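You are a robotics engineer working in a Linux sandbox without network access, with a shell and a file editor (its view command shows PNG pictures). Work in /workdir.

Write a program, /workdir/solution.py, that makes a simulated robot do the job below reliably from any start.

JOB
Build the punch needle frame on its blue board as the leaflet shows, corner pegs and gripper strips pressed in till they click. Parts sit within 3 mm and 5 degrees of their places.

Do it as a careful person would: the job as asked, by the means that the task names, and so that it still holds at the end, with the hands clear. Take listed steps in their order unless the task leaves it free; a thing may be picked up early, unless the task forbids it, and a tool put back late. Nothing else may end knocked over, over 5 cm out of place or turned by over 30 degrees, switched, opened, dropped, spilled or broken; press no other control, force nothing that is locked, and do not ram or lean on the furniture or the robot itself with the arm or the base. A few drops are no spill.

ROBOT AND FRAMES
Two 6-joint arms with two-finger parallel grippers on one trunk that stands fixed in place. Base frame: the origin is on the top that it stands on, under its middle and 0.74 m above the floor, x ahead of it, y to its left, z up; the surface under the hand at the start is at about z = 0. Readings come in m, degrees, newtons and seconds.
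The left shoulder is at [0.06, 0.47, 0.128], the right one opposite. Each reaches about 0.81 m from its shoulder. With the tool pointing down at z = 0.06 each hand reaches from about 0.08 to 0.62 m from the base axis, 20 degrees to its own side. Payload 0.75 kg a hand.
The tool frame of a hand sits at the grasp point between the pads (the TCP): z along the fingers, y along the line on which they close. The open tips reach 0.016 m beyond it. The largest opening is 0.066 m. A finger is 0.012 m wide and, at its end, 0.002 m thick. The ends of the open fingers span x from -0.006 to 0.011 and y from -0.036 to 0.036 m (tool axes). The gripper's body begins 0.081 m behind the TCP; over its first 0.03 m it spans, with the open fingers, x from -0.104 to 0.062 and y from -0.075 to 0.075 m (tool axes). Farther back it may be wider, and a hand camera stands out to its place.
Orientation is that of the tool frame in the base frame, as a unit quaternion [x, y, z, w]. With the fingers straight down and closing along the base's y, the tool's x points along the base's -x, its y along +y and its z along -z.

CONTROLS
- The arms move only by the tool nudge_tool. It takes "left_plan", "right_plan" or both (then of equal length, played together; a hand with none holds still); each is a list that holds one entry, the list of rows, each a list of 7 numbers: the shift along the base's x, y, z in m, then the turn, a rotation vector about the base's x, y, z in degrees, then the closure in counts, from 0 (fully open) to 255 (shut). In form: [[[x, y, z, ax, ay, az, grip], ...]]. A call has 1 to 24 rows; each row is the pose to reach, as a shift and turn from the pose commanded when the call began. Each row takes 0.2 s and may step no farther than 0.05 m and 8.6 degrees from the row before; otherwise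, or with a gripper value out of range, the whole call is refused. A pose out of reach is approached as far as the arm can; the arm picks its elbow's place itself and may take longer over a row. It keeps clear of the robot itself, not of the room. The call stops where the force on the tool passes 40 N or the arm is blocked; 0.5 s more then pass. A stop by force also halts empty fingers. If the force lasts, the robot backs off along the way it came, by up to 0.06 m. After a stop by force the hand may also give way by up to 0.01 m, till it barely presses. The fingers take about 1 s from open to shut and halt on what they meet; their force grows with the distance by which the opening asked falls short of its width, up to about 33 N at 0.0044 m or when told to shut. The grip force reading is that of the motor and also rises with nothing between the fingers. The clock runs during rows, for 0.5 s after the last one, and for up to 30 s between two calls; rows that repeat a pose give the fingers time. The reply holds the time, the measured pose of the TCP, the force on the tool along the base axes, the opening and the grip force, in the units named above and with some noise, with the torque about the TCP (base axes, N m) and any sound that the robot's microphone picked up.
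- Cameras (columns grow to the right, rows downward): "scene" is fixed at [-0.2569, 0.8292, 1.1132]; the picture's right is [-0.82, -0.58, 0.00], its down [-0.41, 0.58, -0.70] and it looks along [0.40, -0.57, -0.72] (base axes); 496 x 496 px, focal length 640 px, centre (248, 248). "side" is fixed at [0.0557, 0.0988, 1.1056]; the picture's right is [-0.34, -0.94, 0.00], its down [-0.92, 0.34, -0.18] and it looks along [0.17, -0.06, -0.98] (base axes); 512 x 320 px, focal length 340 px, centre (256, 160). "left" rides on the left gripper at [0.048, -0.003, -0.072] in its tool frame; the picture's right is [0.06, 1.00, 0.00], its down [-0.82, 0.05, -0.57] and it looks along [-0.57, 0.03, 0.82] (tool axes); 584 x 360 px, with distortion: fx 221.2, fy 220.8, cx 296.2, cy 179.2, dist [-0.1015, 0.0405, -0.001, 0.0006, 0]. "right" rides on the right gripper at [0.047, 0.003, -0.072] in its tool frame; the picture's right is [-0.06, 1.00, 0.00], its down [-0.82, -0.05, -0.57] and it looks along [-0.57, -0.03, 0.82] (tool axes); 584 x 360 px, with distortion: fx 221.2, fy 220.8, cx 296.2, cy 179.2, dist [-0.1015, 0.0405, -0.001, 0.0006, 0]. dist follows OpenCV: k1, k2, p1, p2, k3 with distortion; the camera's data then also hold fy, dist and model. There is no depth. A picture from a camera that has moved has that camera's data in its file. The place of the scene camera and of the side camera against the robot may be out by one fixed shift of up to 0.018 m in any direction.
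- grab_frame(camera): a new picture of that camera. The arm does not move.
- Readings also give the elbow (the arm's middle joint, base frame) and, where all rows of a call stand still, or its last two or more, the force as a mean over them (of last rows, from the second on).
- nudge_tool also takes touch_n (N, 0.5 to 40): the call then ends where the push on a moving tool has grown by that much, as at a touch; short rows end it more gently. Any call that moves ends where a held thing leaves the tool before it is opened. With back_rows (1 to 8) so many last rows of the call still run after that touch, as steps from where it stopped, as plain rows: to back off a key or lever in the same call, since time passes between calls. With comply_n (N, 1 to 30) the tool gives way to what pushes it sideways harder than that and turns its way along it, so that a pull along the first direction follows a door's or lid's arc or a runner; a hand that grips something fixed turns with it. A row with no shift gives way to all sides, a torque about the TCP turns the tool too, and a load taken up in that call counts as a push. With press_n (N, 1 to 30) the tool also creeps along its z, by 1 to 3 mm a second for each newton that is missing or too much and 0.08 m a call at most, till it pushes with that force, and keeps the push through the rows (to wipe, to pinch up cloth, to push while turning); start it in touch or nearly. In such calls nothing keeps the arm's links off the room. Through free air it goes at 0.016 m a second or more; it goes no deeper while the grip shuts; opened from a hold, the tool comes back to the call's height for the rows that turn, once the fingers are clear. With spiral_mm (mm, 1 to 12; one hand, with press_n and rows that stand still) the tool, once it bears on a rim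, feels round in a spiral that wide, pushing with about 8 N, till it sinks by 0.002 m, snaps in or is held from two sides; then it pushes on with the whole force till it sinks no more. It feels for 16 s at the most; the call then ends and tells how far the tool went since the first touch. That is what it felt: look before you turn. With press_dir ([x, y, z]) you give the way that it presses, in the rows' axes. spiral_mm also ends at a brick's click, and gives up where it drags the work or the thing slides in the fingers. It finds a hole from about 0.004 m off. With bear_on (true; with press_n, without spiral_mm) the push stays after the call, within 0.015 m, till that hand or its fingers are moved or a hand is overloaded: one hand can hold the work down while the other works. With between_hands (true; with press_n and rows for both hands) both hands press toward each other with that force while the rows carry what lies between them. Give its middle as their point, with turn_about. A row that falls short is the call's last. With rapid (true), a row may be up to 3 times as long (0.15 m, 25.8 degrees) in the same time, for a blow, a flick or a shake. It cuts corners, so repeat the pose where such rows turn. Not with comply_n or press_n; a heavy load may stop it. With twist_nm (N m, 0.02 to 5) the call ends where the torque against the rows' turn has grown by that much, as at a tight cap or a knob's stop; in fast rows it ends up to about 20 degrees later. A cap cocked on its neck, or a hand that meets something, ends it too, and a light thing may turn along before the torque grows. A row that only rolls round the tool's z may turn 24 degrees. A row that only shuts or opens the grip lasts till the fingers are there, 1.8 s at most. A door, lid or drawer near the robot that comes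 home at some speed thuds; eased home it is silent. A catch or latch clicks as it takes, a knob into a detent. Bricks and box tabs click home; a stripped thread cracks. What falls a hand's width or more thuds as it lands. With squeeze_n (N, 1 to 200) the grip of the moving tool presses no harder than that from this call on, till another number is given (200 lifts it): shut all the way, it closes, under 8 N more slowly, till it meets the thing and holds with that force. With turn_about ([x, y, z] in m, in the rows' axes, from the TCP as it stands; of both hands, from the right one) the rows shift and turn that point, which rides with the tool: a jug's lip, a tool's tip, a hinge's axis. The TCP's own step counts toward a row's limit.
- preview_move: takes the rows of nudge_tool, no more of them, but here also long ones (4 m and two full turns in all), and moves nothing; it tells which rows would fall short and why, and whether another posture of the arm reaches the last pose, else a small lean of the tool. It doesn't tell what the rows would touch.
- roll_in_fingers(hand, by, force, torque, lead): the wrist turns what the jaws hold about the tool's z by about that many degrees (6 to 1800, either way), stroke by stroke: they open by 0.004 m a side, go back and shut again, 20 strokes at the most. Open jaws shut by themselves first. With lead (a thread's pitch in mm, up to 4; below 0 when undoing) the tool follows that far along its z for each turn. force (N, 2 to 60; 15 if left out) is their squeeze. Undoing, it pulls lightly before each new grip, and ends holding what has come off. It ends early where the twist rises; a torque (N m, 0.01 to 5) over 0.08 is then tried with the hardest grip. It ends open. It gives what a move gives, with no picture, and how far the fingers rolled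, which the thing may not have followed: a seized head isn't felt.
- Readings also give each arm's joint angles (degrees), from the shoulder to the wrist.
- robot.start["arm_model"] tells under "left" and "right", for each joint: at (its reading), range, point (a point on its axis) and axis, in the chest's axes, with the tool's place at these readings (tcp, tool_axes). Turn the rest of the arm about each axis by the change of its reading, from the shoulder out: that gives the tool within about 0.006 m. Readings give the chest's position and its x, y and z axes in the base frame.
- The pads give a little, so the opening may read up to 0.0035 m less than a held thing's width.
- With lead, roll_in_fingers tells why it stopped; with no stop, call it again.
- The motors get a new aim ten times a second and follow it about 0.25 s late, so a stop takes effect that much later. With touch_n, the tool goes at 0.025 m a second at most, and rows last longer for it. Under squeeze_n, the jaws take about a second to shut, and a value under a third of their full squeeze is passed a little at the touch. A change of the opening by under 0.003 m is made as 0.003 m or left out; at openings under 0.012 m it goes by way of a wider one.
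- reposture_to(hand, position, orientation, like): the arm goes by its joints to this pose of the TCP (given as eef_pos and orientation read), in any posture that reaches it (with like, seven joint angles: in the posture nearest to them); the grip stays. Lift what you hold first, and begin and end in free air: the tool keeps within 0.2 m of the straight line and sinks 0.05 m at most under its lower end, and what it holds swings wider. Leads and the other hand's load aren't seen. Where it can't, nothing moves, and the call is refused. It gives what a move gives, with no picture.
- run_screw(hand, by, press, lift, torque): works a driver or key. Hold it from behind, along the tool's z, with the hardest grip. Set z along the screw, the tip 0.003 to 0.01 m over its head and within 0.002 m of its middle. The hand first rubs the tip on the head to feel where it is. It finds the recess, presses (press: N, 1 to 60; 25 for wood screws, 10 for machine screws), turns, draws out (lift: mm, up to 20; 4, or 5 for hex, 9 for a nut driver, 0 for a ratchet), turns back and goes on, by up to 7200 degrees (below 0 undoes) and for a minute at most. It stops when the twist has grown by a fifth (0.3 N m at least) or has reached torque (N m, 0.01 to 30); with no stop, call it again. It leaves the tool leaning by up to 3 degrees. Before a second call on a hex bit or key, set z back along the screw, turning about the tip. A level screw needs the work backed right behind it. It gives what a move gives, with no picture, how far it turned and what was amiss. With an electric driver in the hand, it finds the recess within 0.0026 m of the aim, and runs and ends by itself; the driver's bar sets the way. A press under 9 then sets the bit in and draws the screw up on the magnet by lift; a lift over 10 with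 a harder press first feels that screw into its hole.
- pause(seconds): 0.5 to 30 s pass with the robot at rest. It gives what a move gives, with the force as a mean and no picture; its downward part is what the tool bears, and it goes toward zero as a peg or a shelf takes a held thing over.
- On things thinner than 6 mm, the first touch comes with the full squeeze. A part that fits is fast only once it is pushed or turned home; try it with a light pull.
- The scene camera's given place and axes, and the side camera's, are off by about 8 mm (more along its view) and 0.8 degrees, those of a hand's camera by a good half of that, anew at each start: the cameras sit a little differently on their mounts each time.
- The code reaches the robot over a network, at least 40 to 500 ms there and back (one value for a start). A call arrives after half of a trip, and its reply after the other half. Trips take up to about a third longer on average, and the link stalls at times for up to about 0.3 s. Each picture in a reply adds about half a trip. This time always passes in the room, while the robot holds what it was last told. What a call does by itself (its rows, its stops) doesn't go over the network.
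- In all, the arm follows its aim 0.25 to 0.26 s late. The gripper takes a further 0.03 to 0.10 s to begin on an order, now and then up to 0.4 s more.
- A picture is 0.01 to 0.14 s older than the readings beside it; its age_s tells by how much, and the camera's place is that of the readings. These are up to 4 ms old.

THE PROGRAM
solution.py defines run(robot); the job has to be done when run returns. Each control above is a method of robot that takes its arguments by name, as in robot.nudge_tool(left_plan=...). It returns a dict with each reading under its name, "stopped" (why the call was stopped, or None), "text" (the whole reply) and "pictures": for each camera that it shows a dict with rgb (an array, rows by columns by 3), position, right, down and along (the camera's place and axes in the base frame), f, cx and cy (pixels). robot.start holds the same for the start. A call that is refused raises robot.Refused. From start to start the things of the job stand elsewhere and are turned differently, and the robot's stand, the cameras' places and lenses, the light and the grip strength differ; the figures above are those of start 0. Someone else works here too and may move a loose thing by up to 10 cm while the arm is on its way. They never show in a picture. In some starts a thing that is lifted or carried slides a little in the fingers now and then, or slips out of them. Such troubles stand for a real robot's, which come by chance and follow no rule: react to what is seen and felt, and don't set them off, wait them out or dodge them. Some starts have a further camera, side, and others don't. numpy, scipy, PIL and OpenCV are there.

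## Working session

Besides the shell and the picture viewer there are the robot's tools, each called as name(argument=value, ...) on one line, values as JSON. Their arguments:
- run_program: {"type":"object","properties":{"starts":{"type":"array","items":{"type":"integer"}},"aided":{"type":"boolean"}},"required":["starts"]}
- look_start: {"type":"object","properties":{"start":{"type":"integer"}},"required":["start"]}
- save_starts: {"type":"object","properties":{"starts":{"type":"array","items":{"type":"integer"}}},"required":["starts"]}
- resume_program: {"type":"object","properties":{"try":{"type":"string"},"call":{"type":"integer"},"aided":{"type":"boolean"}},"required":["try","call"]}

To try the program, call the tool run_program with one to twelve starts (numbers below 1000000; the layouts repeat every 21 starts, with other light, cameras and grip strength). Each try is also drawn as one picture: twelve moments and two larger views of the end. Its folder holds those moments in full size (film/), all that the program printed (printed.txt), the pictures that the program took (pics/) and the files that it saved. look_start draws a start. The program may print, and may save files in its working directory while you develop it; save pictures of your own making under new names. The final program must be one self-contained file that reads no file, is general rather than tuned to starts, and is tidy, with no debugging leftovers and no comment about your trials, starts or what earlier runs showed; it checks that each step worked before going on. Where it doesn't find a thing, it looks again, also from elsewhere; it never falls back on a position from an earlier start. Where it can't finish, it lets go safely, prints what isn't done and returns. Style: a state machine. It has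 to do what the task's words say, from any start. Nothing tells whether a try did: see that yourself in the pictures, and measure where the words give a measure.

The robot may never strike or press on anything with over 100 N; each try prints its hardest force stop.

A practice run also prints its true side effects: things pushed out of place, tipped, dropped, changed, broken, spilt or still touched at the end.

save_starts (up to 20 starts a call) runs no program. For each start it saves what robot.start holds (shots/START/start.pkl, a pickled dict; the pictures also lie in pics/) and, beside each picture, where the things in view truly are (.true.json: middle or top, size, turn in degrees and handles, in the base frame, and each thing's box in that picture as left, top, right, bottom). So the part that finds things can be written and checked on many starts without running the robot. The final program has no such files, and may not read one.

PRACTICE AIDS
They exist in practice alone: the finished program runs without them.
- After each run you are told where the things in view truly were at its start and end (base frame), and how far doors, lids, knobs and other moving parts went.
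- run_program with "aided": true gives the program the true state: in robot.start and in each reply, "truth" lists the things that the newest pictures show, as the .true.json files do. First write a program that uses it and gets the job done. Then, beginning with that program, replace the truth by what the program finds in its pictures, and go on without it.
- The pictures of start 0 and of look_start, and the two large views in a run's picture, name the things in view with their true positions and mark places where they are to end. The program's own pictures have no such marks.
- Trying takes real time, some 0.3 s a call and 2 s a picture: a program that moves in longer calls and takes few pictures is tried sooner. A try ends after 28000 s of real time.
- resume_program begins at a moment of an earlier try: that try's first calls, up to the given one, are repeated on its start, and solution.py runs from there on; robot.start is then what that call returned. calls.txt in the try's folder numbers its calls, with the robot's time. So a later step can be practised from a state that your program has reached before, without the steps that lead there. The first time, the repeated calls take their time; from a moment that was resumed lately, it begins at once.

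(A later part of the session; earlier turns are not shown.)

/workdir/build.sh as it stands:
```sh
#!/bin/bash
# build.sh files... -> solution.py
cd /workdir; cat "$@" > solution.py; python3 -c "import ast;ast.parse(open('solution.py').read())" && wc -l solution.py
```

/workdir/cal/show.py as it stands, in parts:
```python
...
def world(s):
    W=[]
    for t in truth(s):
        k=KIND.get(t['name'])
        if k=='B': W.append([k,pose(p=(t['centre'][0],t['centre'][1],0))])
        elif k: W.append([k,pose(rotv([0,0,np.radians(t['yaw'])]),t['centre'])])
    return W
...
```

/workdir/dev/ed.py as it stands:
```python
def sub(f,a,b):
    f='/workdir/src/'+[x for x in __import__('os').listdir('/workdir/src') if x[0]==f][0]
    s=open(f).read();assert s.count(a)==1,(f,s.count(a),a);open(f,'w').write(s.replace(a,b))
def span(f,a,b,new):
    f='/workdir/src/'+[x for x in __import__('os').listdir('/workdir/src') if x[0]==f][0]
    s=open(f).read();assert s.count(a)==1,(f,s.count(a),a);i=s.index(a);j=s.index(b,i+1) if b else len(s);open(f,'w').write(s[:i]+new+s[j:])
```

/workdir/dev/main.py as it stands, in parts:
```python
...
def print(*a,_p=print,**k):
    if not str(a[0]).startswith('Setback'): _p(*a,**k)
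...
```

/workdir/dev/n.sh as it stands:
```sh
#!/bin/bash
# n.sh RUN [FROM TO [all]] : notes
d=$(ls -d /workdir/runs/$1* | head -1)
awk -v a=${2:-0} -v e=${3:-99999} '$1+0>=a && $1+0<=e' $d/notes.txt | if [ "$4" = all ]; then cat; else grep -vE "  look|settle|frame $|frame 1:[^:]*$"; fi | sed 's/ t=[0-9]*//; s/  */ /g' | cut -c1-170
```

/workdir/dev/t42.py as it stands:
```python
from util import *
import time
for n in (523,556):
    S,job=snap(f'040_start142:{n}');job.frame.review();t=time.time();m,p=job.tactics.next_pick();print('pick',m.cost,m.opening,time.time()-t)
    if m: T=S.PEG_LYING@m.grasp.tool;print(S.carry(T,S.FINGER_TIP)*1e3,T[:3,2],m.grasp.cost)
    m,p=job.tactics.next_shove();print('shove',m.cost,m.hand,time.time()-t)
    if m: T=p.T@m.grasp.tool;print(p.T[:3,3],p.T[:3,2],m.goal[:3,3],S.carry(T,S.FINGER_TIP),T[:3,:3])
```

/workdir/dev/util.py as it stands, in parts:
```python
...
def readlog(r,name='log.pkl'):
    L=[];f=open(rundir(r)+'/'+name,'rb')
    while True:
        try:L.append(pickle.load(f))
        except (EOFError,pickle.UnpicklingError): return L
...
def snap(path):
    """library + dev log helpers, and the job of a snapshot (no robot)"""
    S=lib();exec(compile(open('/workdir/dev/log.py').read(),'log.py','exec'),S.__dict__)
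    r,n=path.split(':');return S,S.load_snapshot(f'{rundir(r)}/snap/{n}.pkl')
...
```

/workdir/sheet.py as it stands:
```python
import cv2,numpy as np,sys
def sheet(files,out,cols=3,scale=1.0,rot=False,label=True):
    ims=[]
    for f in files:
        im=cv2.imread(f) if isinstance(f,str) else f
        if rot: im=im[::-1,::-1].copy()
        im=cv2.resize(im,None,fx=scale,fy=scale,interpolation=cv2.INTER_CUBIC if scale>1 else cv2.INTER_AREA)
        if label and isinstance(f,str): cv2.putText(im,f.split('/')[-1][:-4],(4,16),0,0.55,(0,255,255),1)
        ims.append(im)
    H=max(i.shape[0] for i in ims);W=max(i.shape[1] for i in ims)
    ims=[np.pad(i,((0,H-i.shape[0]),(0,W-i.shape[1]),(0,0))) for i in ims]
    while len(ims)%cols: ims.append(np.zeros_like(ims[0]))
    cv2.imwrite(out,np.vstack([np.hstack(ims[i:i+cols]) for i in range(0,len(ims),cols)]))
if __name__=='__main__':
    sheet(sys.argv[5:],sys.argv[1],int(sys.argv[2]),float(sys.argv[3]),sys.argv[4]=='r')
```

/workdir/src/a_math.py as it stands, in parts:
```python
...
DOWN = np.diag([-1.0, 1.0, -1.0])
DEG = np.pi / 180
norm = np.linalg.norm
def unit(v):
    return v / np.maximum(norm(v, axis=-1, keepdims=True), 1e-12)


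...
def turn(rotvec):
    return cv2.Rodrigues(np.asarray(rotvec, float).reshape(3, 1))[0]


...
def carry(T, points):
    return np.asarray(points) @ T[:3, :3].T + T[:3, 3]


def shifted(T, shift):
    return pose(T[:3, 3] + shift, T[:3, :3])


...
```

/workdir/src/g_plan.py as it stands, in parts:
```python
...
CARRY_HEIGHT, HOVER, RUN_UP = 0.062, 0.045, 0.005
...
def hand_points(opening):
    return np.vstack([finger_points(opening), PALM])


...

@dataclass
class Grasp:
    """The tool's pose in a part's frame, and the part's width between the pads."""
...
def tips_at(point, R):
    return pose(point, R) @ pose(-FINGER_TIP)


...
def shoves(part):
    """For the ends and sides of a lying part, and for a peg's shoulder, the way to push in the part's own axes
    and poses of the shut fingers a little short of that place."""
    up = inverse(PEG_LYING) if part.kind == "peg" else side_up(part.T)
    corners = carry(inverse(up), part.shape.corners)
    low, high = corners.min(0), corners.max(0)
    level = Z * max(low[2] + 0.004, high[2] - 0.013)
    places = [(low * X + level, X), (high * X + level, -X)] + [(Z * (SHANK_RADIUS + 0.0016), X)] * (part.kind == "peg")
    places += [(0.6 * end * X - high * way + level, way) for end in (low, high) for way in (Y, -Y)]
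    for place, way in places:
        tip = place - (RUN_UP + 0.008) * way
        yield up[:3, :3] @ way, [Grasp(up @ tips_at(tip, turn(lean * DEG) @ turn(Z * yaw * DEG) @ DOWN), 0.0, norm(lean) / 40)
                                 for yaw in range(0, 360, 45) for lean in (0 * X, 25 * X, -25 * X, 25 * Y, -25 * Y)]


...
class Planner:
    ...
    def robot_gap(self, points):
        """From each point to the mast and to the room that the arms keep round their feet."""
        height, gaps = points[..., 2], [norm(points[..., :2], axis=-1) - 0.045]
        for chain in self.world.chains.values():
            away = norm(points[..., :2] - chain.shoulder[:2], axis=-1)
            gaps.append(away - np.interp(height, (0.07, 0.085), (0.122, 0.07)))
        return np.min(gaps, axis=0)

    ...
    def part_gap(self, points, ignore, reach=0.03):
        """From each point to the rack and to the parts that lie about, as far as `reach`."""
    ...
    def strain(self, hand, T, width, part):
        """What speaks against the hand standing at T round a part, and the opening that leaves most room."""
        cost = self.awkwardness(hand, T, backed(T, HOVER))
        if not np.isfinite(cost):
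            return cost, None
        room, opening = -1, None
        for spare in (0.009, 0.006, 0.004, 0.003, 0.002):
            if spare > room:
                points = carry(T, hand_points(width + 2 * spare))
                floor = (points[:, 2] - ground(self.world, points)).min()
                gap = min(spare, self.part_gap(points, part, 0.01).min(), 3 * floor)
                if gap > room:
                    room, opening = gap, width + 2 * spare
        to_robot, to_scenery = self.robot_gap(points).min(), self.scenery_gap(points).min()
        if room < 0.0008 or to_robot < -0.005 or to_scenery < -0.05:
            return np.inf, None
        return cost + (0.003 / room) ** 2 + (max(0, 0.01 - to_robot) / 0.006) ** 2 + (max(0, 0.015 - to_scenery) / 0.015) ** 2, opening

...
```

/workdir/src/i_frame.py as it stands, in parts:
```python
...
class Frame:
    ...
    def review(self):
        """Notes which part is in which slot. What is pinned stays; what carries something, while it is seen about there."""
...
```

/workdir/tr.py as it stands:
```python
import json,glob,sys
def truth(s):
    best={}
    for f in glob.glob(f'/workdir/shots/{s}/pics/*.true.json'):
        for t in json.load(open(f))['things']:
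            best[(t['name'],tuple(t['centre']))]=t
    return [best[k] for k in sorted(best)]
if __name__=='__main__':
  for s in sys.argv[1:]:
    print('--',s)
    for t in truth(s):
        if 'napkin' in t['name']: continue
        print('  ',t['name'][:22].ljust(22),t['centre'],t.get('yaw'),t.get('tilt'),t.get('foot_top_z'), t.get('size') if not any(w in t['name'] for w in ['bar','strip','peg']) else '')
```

```bash
cd /workdir/dev; cat > t43.py <<'EOF'
from util import *
for n in (523,556):
    S,job=snap(f'040_start142:{n}');job.frame.review();p=job.world.bodies[11];pl=job.planner;start=p.T
    way,gs=list(S.shoves(p))[2];w=S.unit(start[:3,:3]@way*(1,1,0));R=[]
    for g in gs:
        r=[]
        for d,ig in((0,None),(.01,p),(.02,p),(.04,p)):
            T=S.shifted(start@g.tool,w*d);P=S.carry(T,S.hand_points(.004));r+=[pl.robot_gap(P).min()*1e3,pl.part_gap(P,ig).min()*1e3,pl.strain('right',T,0,ig)[0]]
        R.append(r)
    R=np.array(R);print(R[np.argsort(-np.minimum(R[:,0]+5,R[:,1]))][:6].round(1))
EOF
OMP_NUM_THREADS=1 python3 t43.py
```

```text
[[ 1.5  0.8  inf 11.3  3.4  1.4 21.2  7.5  0.7 41.1 15.6  1.4]
 [13.4 -1.   inf 23.2  1.8  3.4 33.1  5.8  1.1 52.9 13.3  0.7]
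 [11.5 -1.   inf 21.5  1.4  inf 31.5  5.5  inf 51.5 12.9  inf]
 [13.4 -1.2  inf 23.4  2.1  2.2 33.4  6.1  0.4 53.3 14.2  0.1]
 [-6.4 -1.4  inf  3.6  0.8  inf 13.6  3.8  1.  33.4 11.6  0.1]
 [14.  -1.4  inf 23.9  1.2  6.8 33.7  5.2  0.5 53.5 12.8  0.1]]
[[ 0.4  0.2  inf 10.4  0.9 10.7 20.3  1.4  4.8 40.2  2.3  1.9]
 [-1.3 -1.   inf  8.6 -2.8  inf 18.5 -2.8  inf 38.3 -2.2  inf]
 [-4.3 -1.   inf  5.5 -2.8  inf 15.2 -2.8  inf 34.9 -2.2  inf]
 [-4.9 -1.   inf  4.9 -2.4  inf 14.7 -2.   inf 34.4 -1.   inf]
 [ 1.5 -1.   inf 11.2 -2.4  inf 20.9 -1.9  inf 40.4 -0.9  inf]
 [-0.1 -1.6  inf  9.8 -1.1  inf 19.8 -0.7  inf 39.8  0.3  inf]]
```

```bash
cd /workdir/dev; cat > /tmp/e10.py <<'EOF'
from ed import *
sub('g','''        for spare in (0.009, 0.006, 0.004, 0.003, 0.002):
            if spare > room:
                points = carry(T, hand_points(width + 2 * spare))
''','''        for spare in (0.009, 0.006, 0.004, 0.003, 0.002) if width else (0.009,):
            if spare > room:
                points = carry(T, hand_points(width + 2 * spare if width else 0))
''')
EOF
PYTHONPATH=. python3 /tmp/e10.py; OMP_NUM_THREADS=1 python3 t42.py
```

```text
pick 16.8708852552054 0.022 3.5222327709198
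[10.   -2.47 -3.28] [-0.34  0.16 -0.93] 6.7
shove 7.5730961118575095 right 8.065140962600708
[ 0.21 -0.51  0.02] [ 0.91 -0.41 -0.  ] [ 0.25 -0.52  0.02] [ 0.2  -0.5   0.02] [[-0.91  0.37  0.17]
 [ 0.41  0.83  0.39]
 [ 0.    0.42 -0.91]]
pick inf None 1.8950588703155518
shove inf None 5.791120767593384
```

```bash
cd /workdir/dev; cat > /tmp/e11.py <<'EOF'
from ed import *
span('g','''    for place, way in places:
        tip = place''','''@dataclass
class Move:''','''    leans = [0 * X] + [turn(Z * side * DEG) @ X * 25 * DEG for side in range(0, 360, 45)]
    turns = [(turn(lean) @ turn(Z * yaw * DEG) @ DOWN, 1.5 * norm(lean)) for lean in leans for yaw in range(0, 360, 45)]
    for place, way in places:
        tip = place - (RUN_UP + 0.008) * way
        yield up[:3, :3] @ way, [Grasp(up @ tips_at(tip + Z * 0.005 * abs(R[2, 0]), R), 0.0, cost) for R, cost in turns]


''')
EOF
PYTHONPATH=. python3 /tmp/e11.py; OMP_NUM_THREADS=1 python3 t42.py; cd ..; ./build.sh src/*.py dev/log.py dev/main.py; echo /workdir/runs/040_start142/snap/523.pkl > resume.txt
```

```text
pick 16.8708852552054 0.022 3.5112390518188477
[10.   -2.47 -3.28] [-0.34  0.16 -0.93] 6.7
shove 5.366104751677746 right 9.520458698272705
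[ 0.21 -0.51  0.02] [ 0.91 -0.41 -0.  ] [ 0.25 -0.52  0.02] [ 0.2  -0.5   0.02] [[-0.89  0.43 -0.15]
 [ 0.35  0.85  0.4 ]
 [ 0.3   0.3  -0.91]]
pick inf None 1.85615873336792
shove 9.103887098195317 right 11.805195808410645
[ 0.2  -0.5   0.01] [ 0.99 -0.05  0.09] [ 0.27 -0.51  0.01] [ 0.19 -0.5   0.02] [[ 0.07  0.98 -0.2 ]
 [ 0.95 -0.    0.31]
 [ 0.3  -0.21 -0.93]]
2696 solution.py
```

resume_program(try="040_start142", call=523, aided=true)

```text
start 142: the program ran to its end; ended at 2124 s after 768 calls; force stops 1, the hardest at 41 N; side effects: none; picture: runs/042_start142/film.png
truly, at the start (base frame, m): long frame bar middle [0.128, 0.179, 0.017], turned 127.0 degrees; short frame bar middle [0.307, 0.185, 0.02], turned -90.0 degrees; short frame bar middle [0.393, 0.228, 0.02], turned 76.0 degrees; long gripper strip middle [0.231, -0.359, 0.015], turned -84.0 degrees; long gripper strip middle [0.275, -0.34, 0.015], turned -90.0 degrees; short gripper strip middle [0.255, -0.186, 0.015], turned -140.0 degrees; short gripper strip middle [0.436, -0.542, 0.007], turned -2.0 degrees; corner peg middle [0.207, -0.505, 0.017], turned 152.0 degrees; corner peg middle [0.153, -0.34, 0.009], turned -126.0 degrees; corner peg middle [0.291, -0.528, 0.012], turned -84.0 degrees; corner peg middle [0.439, -0.375, 0.017], turned -138.0 degrees; long frame bar middle [0.375, -0.06, 0.02], turned -88.0 degrees; yellow t-shirt middle [0.286, 0.48, 0.032], its own corners (two of the hem, then the upper outer ends) [[0.29, 0.401, 0.001], [0.282, 0.473, 0.001], [0.384, 0.529, 0.001], [0.209, 0.425, 0.001]], the middle of its top edge [0.308, 0.564, 0.005], 20% lying open; cream napkin middle [0.327, -0.642, 0.022], its own corners [[0.408,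 -0.572, 0.001], [0.369, -0.693, 0.001], [0.342, -0.757, 0.001], [0.296, -0.587, 0.046]], 24% lying open; frame kit board middle [0.317, -0.095, 0.016], turned -90.0 degrees; frame leaflet middle [0.6, -0.138, 0.133], turned -92.0 degrees
truly, at the end (base frame, m): long frame bar middle [0.219, 0.168, 0.02], turned 91.0 degrees; short frame bar middle [0.297, 0.27, 0.02], turned 1.0 degrees; short frame bar middle [0.301, 0.07, 0.02], turned 1.0 degrees; long gripper strip middle [0.219, 0.168, 0.035], turned 91.0 degrees; long gripper strip middle [0.379, 0.171, 0.035], turned -89.0 degrees; short gripper strip middle [0.301, 0.07, 0.035], turned 1.0 degrees; short gripper strip middle [0.297, 0.27, 0.035], turned -179.0 degrees; corner peg middle [0.217, 0.268, 0.029], turned 92.0 degrees; corner peg middle [0.221, 0.068, 0.029], turned -152.0 degrees; corner peg middle [0.377, 0.271, 0.029], turned 63.0 degrees; corner peg middle [0.381, 0.071, 0.03], turned -58.0 degrees; long frame bar middle [0.379, 0.171, 0.02], turned -89.0 degrees; yellow t-shirt middle [0.286, 0.48, 0.032], its own corners (two of the hem, then the upper outer ends) [[0.29, 0.401, 0.001], [0.282, 0.473, 0.001], [0.384, 0.529, 0.001], [0.209, 0.425, 0.001]], the middle of its top edge [0.308, 0.564, 0.005], 20% lying open; cream napkin middle [0.327, -0.642, 0.022], its own corners [[0.408, -0.572, 0.001], [0.369, -0.693, 0.001], [0.342, -0.757, 0.001], [0.296, -0.587, 0.046]], 24% lying open; frame kit board middle [0.321, -0.096, 0.016], turned -90.0 degrees; frame leaflet middle [0.6, -0.138, 0.133], turned -92.0 degrees
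The frame is built.
```

```bash
cd /workdir/dev; python3 s.py 042; ./n.sh 042_start142 523 600 all | cut -c1-150 | head -50; grep -n "passed its limit" -B8 ../runs/042_start142/notes.txt | cut -c1-150
```

```text
042_start142 L16 shovep11 !41 
     <536 the right arm didn't get there: stopped in row 17 (right hand): the fo> shovep11 
     <545 the peg is not where it was> checkp11 |555:11R S |583:11R H F v + |662:5R F v - presss8 + |732:6R S |756:6L F vvv X presss9 + checkp7 checkp7 checkp7 lost[7] searchp7 checkp7 lost[7] searchp7 lost[7] searchp7 lost[7] searchp7 lost[7] searchp7 lost[7] searchp7 lost[7] searchp7 checkp7 lost[7] searchp7 checkp7 lost[7] searchp7 lost[7] searchp7 lost[7] searchp7 lost[7] searchp7 lost[7] searchp7 lost[7] searchp7 |1047:7R H F v - presss10 + |1142:8R F v - |1191:8L F v - presss11 + I END 1291 cpu68
523 resumed /workdir/runs/040_start142/snap/523.pkl [np.float64(0.0004), np.float64(0.0003)]
523 frame 1:[1. 0.5 0.3] 5:[0.1 0.1 0.1]C
523 SHOVE p11 [right c5.4 o0 g[ -7.1 0. -13. ] at[ 0.25 -0.52 0.02]]
529 look r 0:0.97 5:0.86 7:0.46 6:0.91 11:0.78
534 look r 0:0.98 5:0.91 11:0.93 6:0.96
535 settle 0.35 (0)
536 ! nudge_tool stopped in row 17 (right hand): the force on the tool passed its limit at 41 N (the readin
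536 SETBACK the right arm didn't get there: stopped in row 17 (right hand): the force on the tool passed its limit at 41 N (the readings are from afte
536 RECOVER
540 frame 1:[1. 0.5 0.3]
540 SHOVE p11 [right c7.2 o0 g[ -7.1 0. -13. ] at[ 0.25 -0.52 0.02]]
545 look r 0:1.00 5:0.94 8:0.94 11:0.21 6:1.00
545 SETBACK the peg is not where it was
545 RECOVER
547 frame 1:[1. 0.5 0.3]
547 CHECK p11
551 look r 7:1.00 0:0.95 11:0.70
555 look r 0:0.98 7:0.79 11:0.94
555 frame 1:[1. 0.5 0.3]
555 PICK p11 [right c9.6 o22 g[4.6 1.2 7. ] at]
560 look r 0:0.98 5:0.94 6:0.94 11:0.92 8:0.89
564 look r 0:0.94 5:0.89 6:0.90 11:0.88 8:0.87
568 settle 0.49 (4)
569 settle 0.74 (0)
571 take w16.6 [ 0.3 2.8 0.2 14.1 0. -5.1] (11)
574 look r 0:0.99 5:0.96 6:0.93 11h:0.87 8:1.00
574 frame 1:[1.1 0.5 0.3]
574 SET_DOWN p11 [right c5.7 o36 g[ 5.1 -0.1 6.6] at[ 0.34 -0.41 0.02]]
577 look r 11h:0.75 0:0.91 5:0.93 6:1.00
578 settle 0.85 (0)
583 look r 0:0.87 5:1.00 6:1.00 11:0.94
583 frame 1:[1.1 0.5 0.3]
583 PICK p11 [right c0.1 o26 g[ 4.8 0. -10. ] at]
586 look r 0:0.96 6:0.94 5:0.99 11:0.94
590 look r 0:0.84 6:0.96 5:1.00 11:0.92
590 settle 0.68 (0)
591 settle 0.86 (0)
593 take w6.7 [ 0.4 0. -1.8 -0. -0. -0. ] (7)
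596 look r 0:1.00 6:1.00 5:1.00 11h:1.00
596 frame 1:[1.1 0.5 0.3]
596 HAND_OVER p11 [left c0.9 o34 g[0. 0. 3.5] at[ 0.29 -0.07 0.09]]
599 look r 11h:0.97 0:1.00 8:0.84 2:0.83 1:0.91 3:0.80 12:0.83
1-523 resumed /workdir/runs/040_start142/snap/523.pkl [np.float64(0.0004), np.float64(0.0003)]
2-523   frame 1:[1.  0.5 0.3] 5:[0.1 0.1 0.1]C
3-523 SHOVE p11 [right c5.4 o0 g[ -7.1   0.  -13. ] at[ 0.25 -0.52  0.02]] t=812
4-529   look r 0:0.97 5:0.86 7:0.46 6:0.91 11:0.78
5-534   look r 0:0.98 5:0.91 11:0.93 6:0.96
6-535     settle 0.35 (0)
7:536   ! nudge_tool  stopped in row 17 (right hand): the force on the tool passed its limit at 41 N (the readin
8:536 SETBACK the right arm didn't get there: stopped in row 17 (right hand): the force on the tool passed its limit at 41 N (the readings are from af
```

```bash
cd /workdir/dev; python3 - <<'EOF'
from util import *
for n,name,kw,rep in readlog('042_start142'):
    if 535<=n+0<=537 or 12<=n<=14:
        if 'right_eef_pos' in rep: print(n,name,rep['right_eef_pos'],rep['right_ft_force'],rep['stopped'],np.array(kw['right_plan'][0])[[0,-1]]*[1e3,1e3,1e3,1,1,1,1] if 'right_plan' in kw else '')
EOF
OMP_NUM_THREADS=1 python3 lk.py 042_start142 534 545 551 555 -s 1.3
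```

```text
535 nudge_tool [0.1975, -0.5136, 0.0336] [0.1, -1.9, 2.5] None [[ -0.816   2.552  -5.776   0.069   0.038   0.075 255.   ]
 [ -2.449   7.253 -16.524   0.197   0.136   0.167 255.   ]]
536 nudge_tool [0.2338, -0.5259, 0.0382] [4.2, -1.6, 5.9] stopped in row 17 (right hand): the force on the tool passed its limit at 41 N (the readings are from after the stop); the commanded pose is now the measured one [[  7.199  -4.064   1.965  -0.474  -0.602  -0.215 255.   ]
 [ 46.816 -20.417   3.014  -0.427  -0.629  -0.6   255.   ]]
537 pause [0.2324, -0.5251, 0.0379] [4.3, -1.8, 6.2] None 
```

View /workdir/v/a.png

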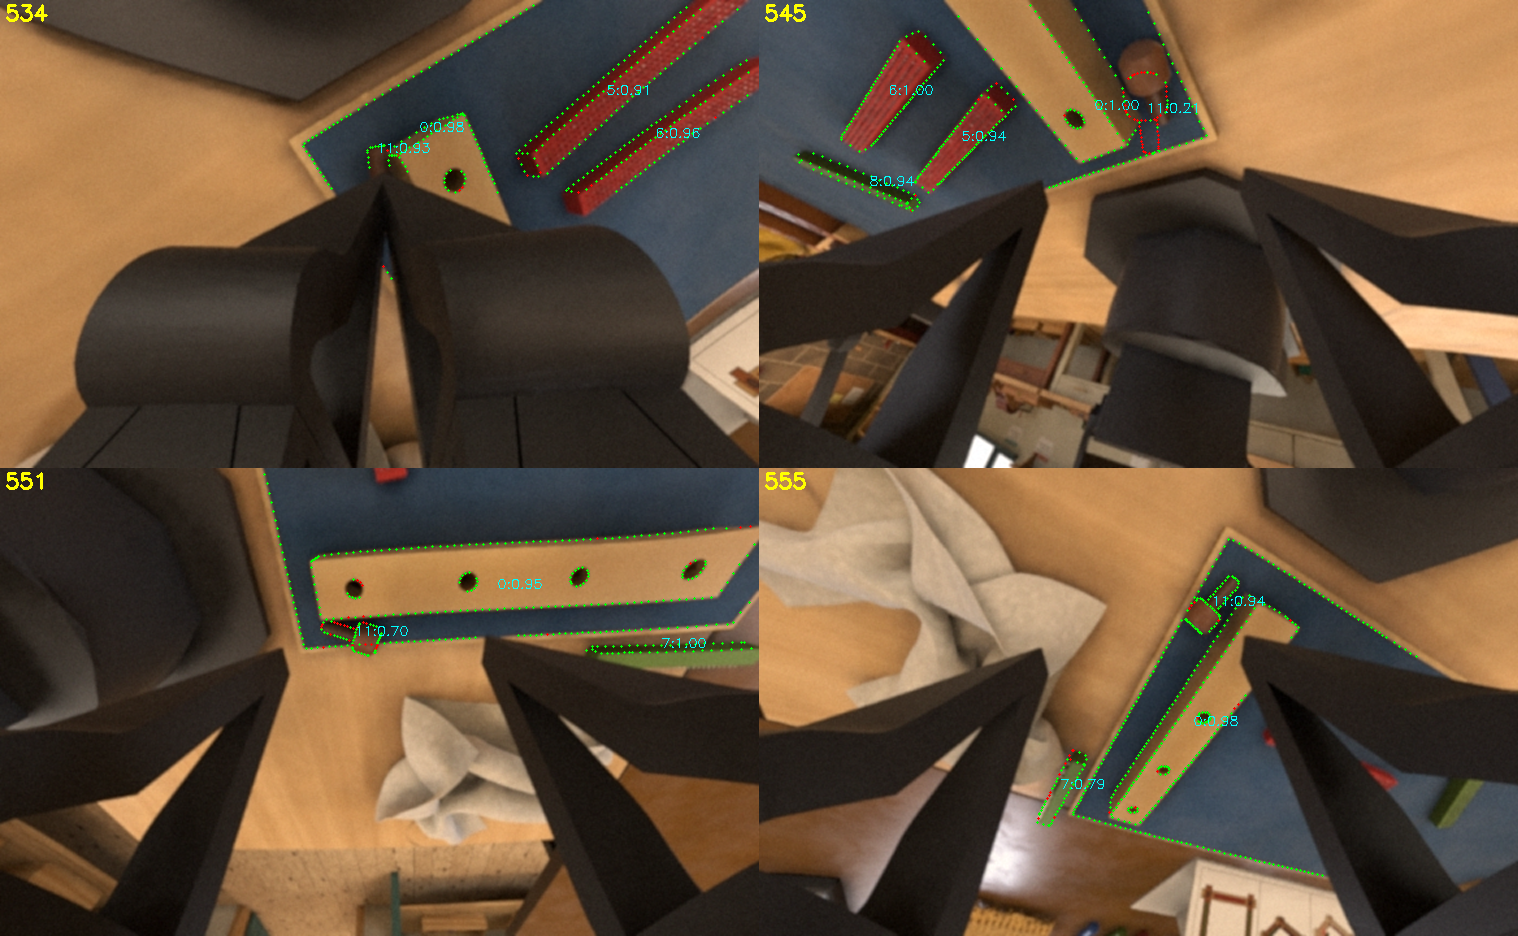

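```bash
cd /workdir; wc -l src/*.py; ls runs | tail -20; cat build.sh; ls dev
```

```text
    90 src/a_math.py
   199 src/b_shapes.py
   162 src/c_arm.py
   277 src/d_vision.py
   319 src/e_world.py
   230 src/f_find.py
   309 src/g_plan.py
   260 src/h_hand.py
   151 src/i_frame.py
   131 src/j_tactics.py
   457 src/k_job.py
  2585 total
039_start141
039_start142
039_start143
039_start144
039_start145
039_start146
040_start142
040_start146
040_start147
040_start148
040_start149
040_start150
040_start151
040_start152
040_start153
040_start154
040_start155
040_start156
041_start152
042_start142
#!/bin/bash
# build.sh files... -> solution.py
cd /workdir; cat "$@" > solution.py; python3 -c "import ast;ast.parse(open('solution.py').read())" && wc -l solution.py
e1.py
e2.py
e3.py
e4.py
e5.py
e6.py
e_survey.py
ed.py
fake.py
fin.py
fp.py
jumps.py
layouts.py
lk.py
log.py
main.py
mv.py
n.sh
p1.py
p2.py
pegset.py
pegset2.py
plansim.py
q.py
q2.py
rp.py
s.py
st.py
sv.py
sv2.py
t1.py
t10.py
t11.py
t12.py
t13.py
t14.py
t15.py
t16.py
t17.py
t18.py
t19.py
t2.py
t20.py
t21.py
t22.py
t23.py
t24.py
t3.py
t30.py
t31.py
t32.py
t33.py
t34.py
t35.py
t4.py
t40.py
t41.py
t42.py
t43.py
t5.py
t6.py
t7.py
t8.py
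t9.py
tj.py
tv.py
util.py
x.py
x_preview.py
```

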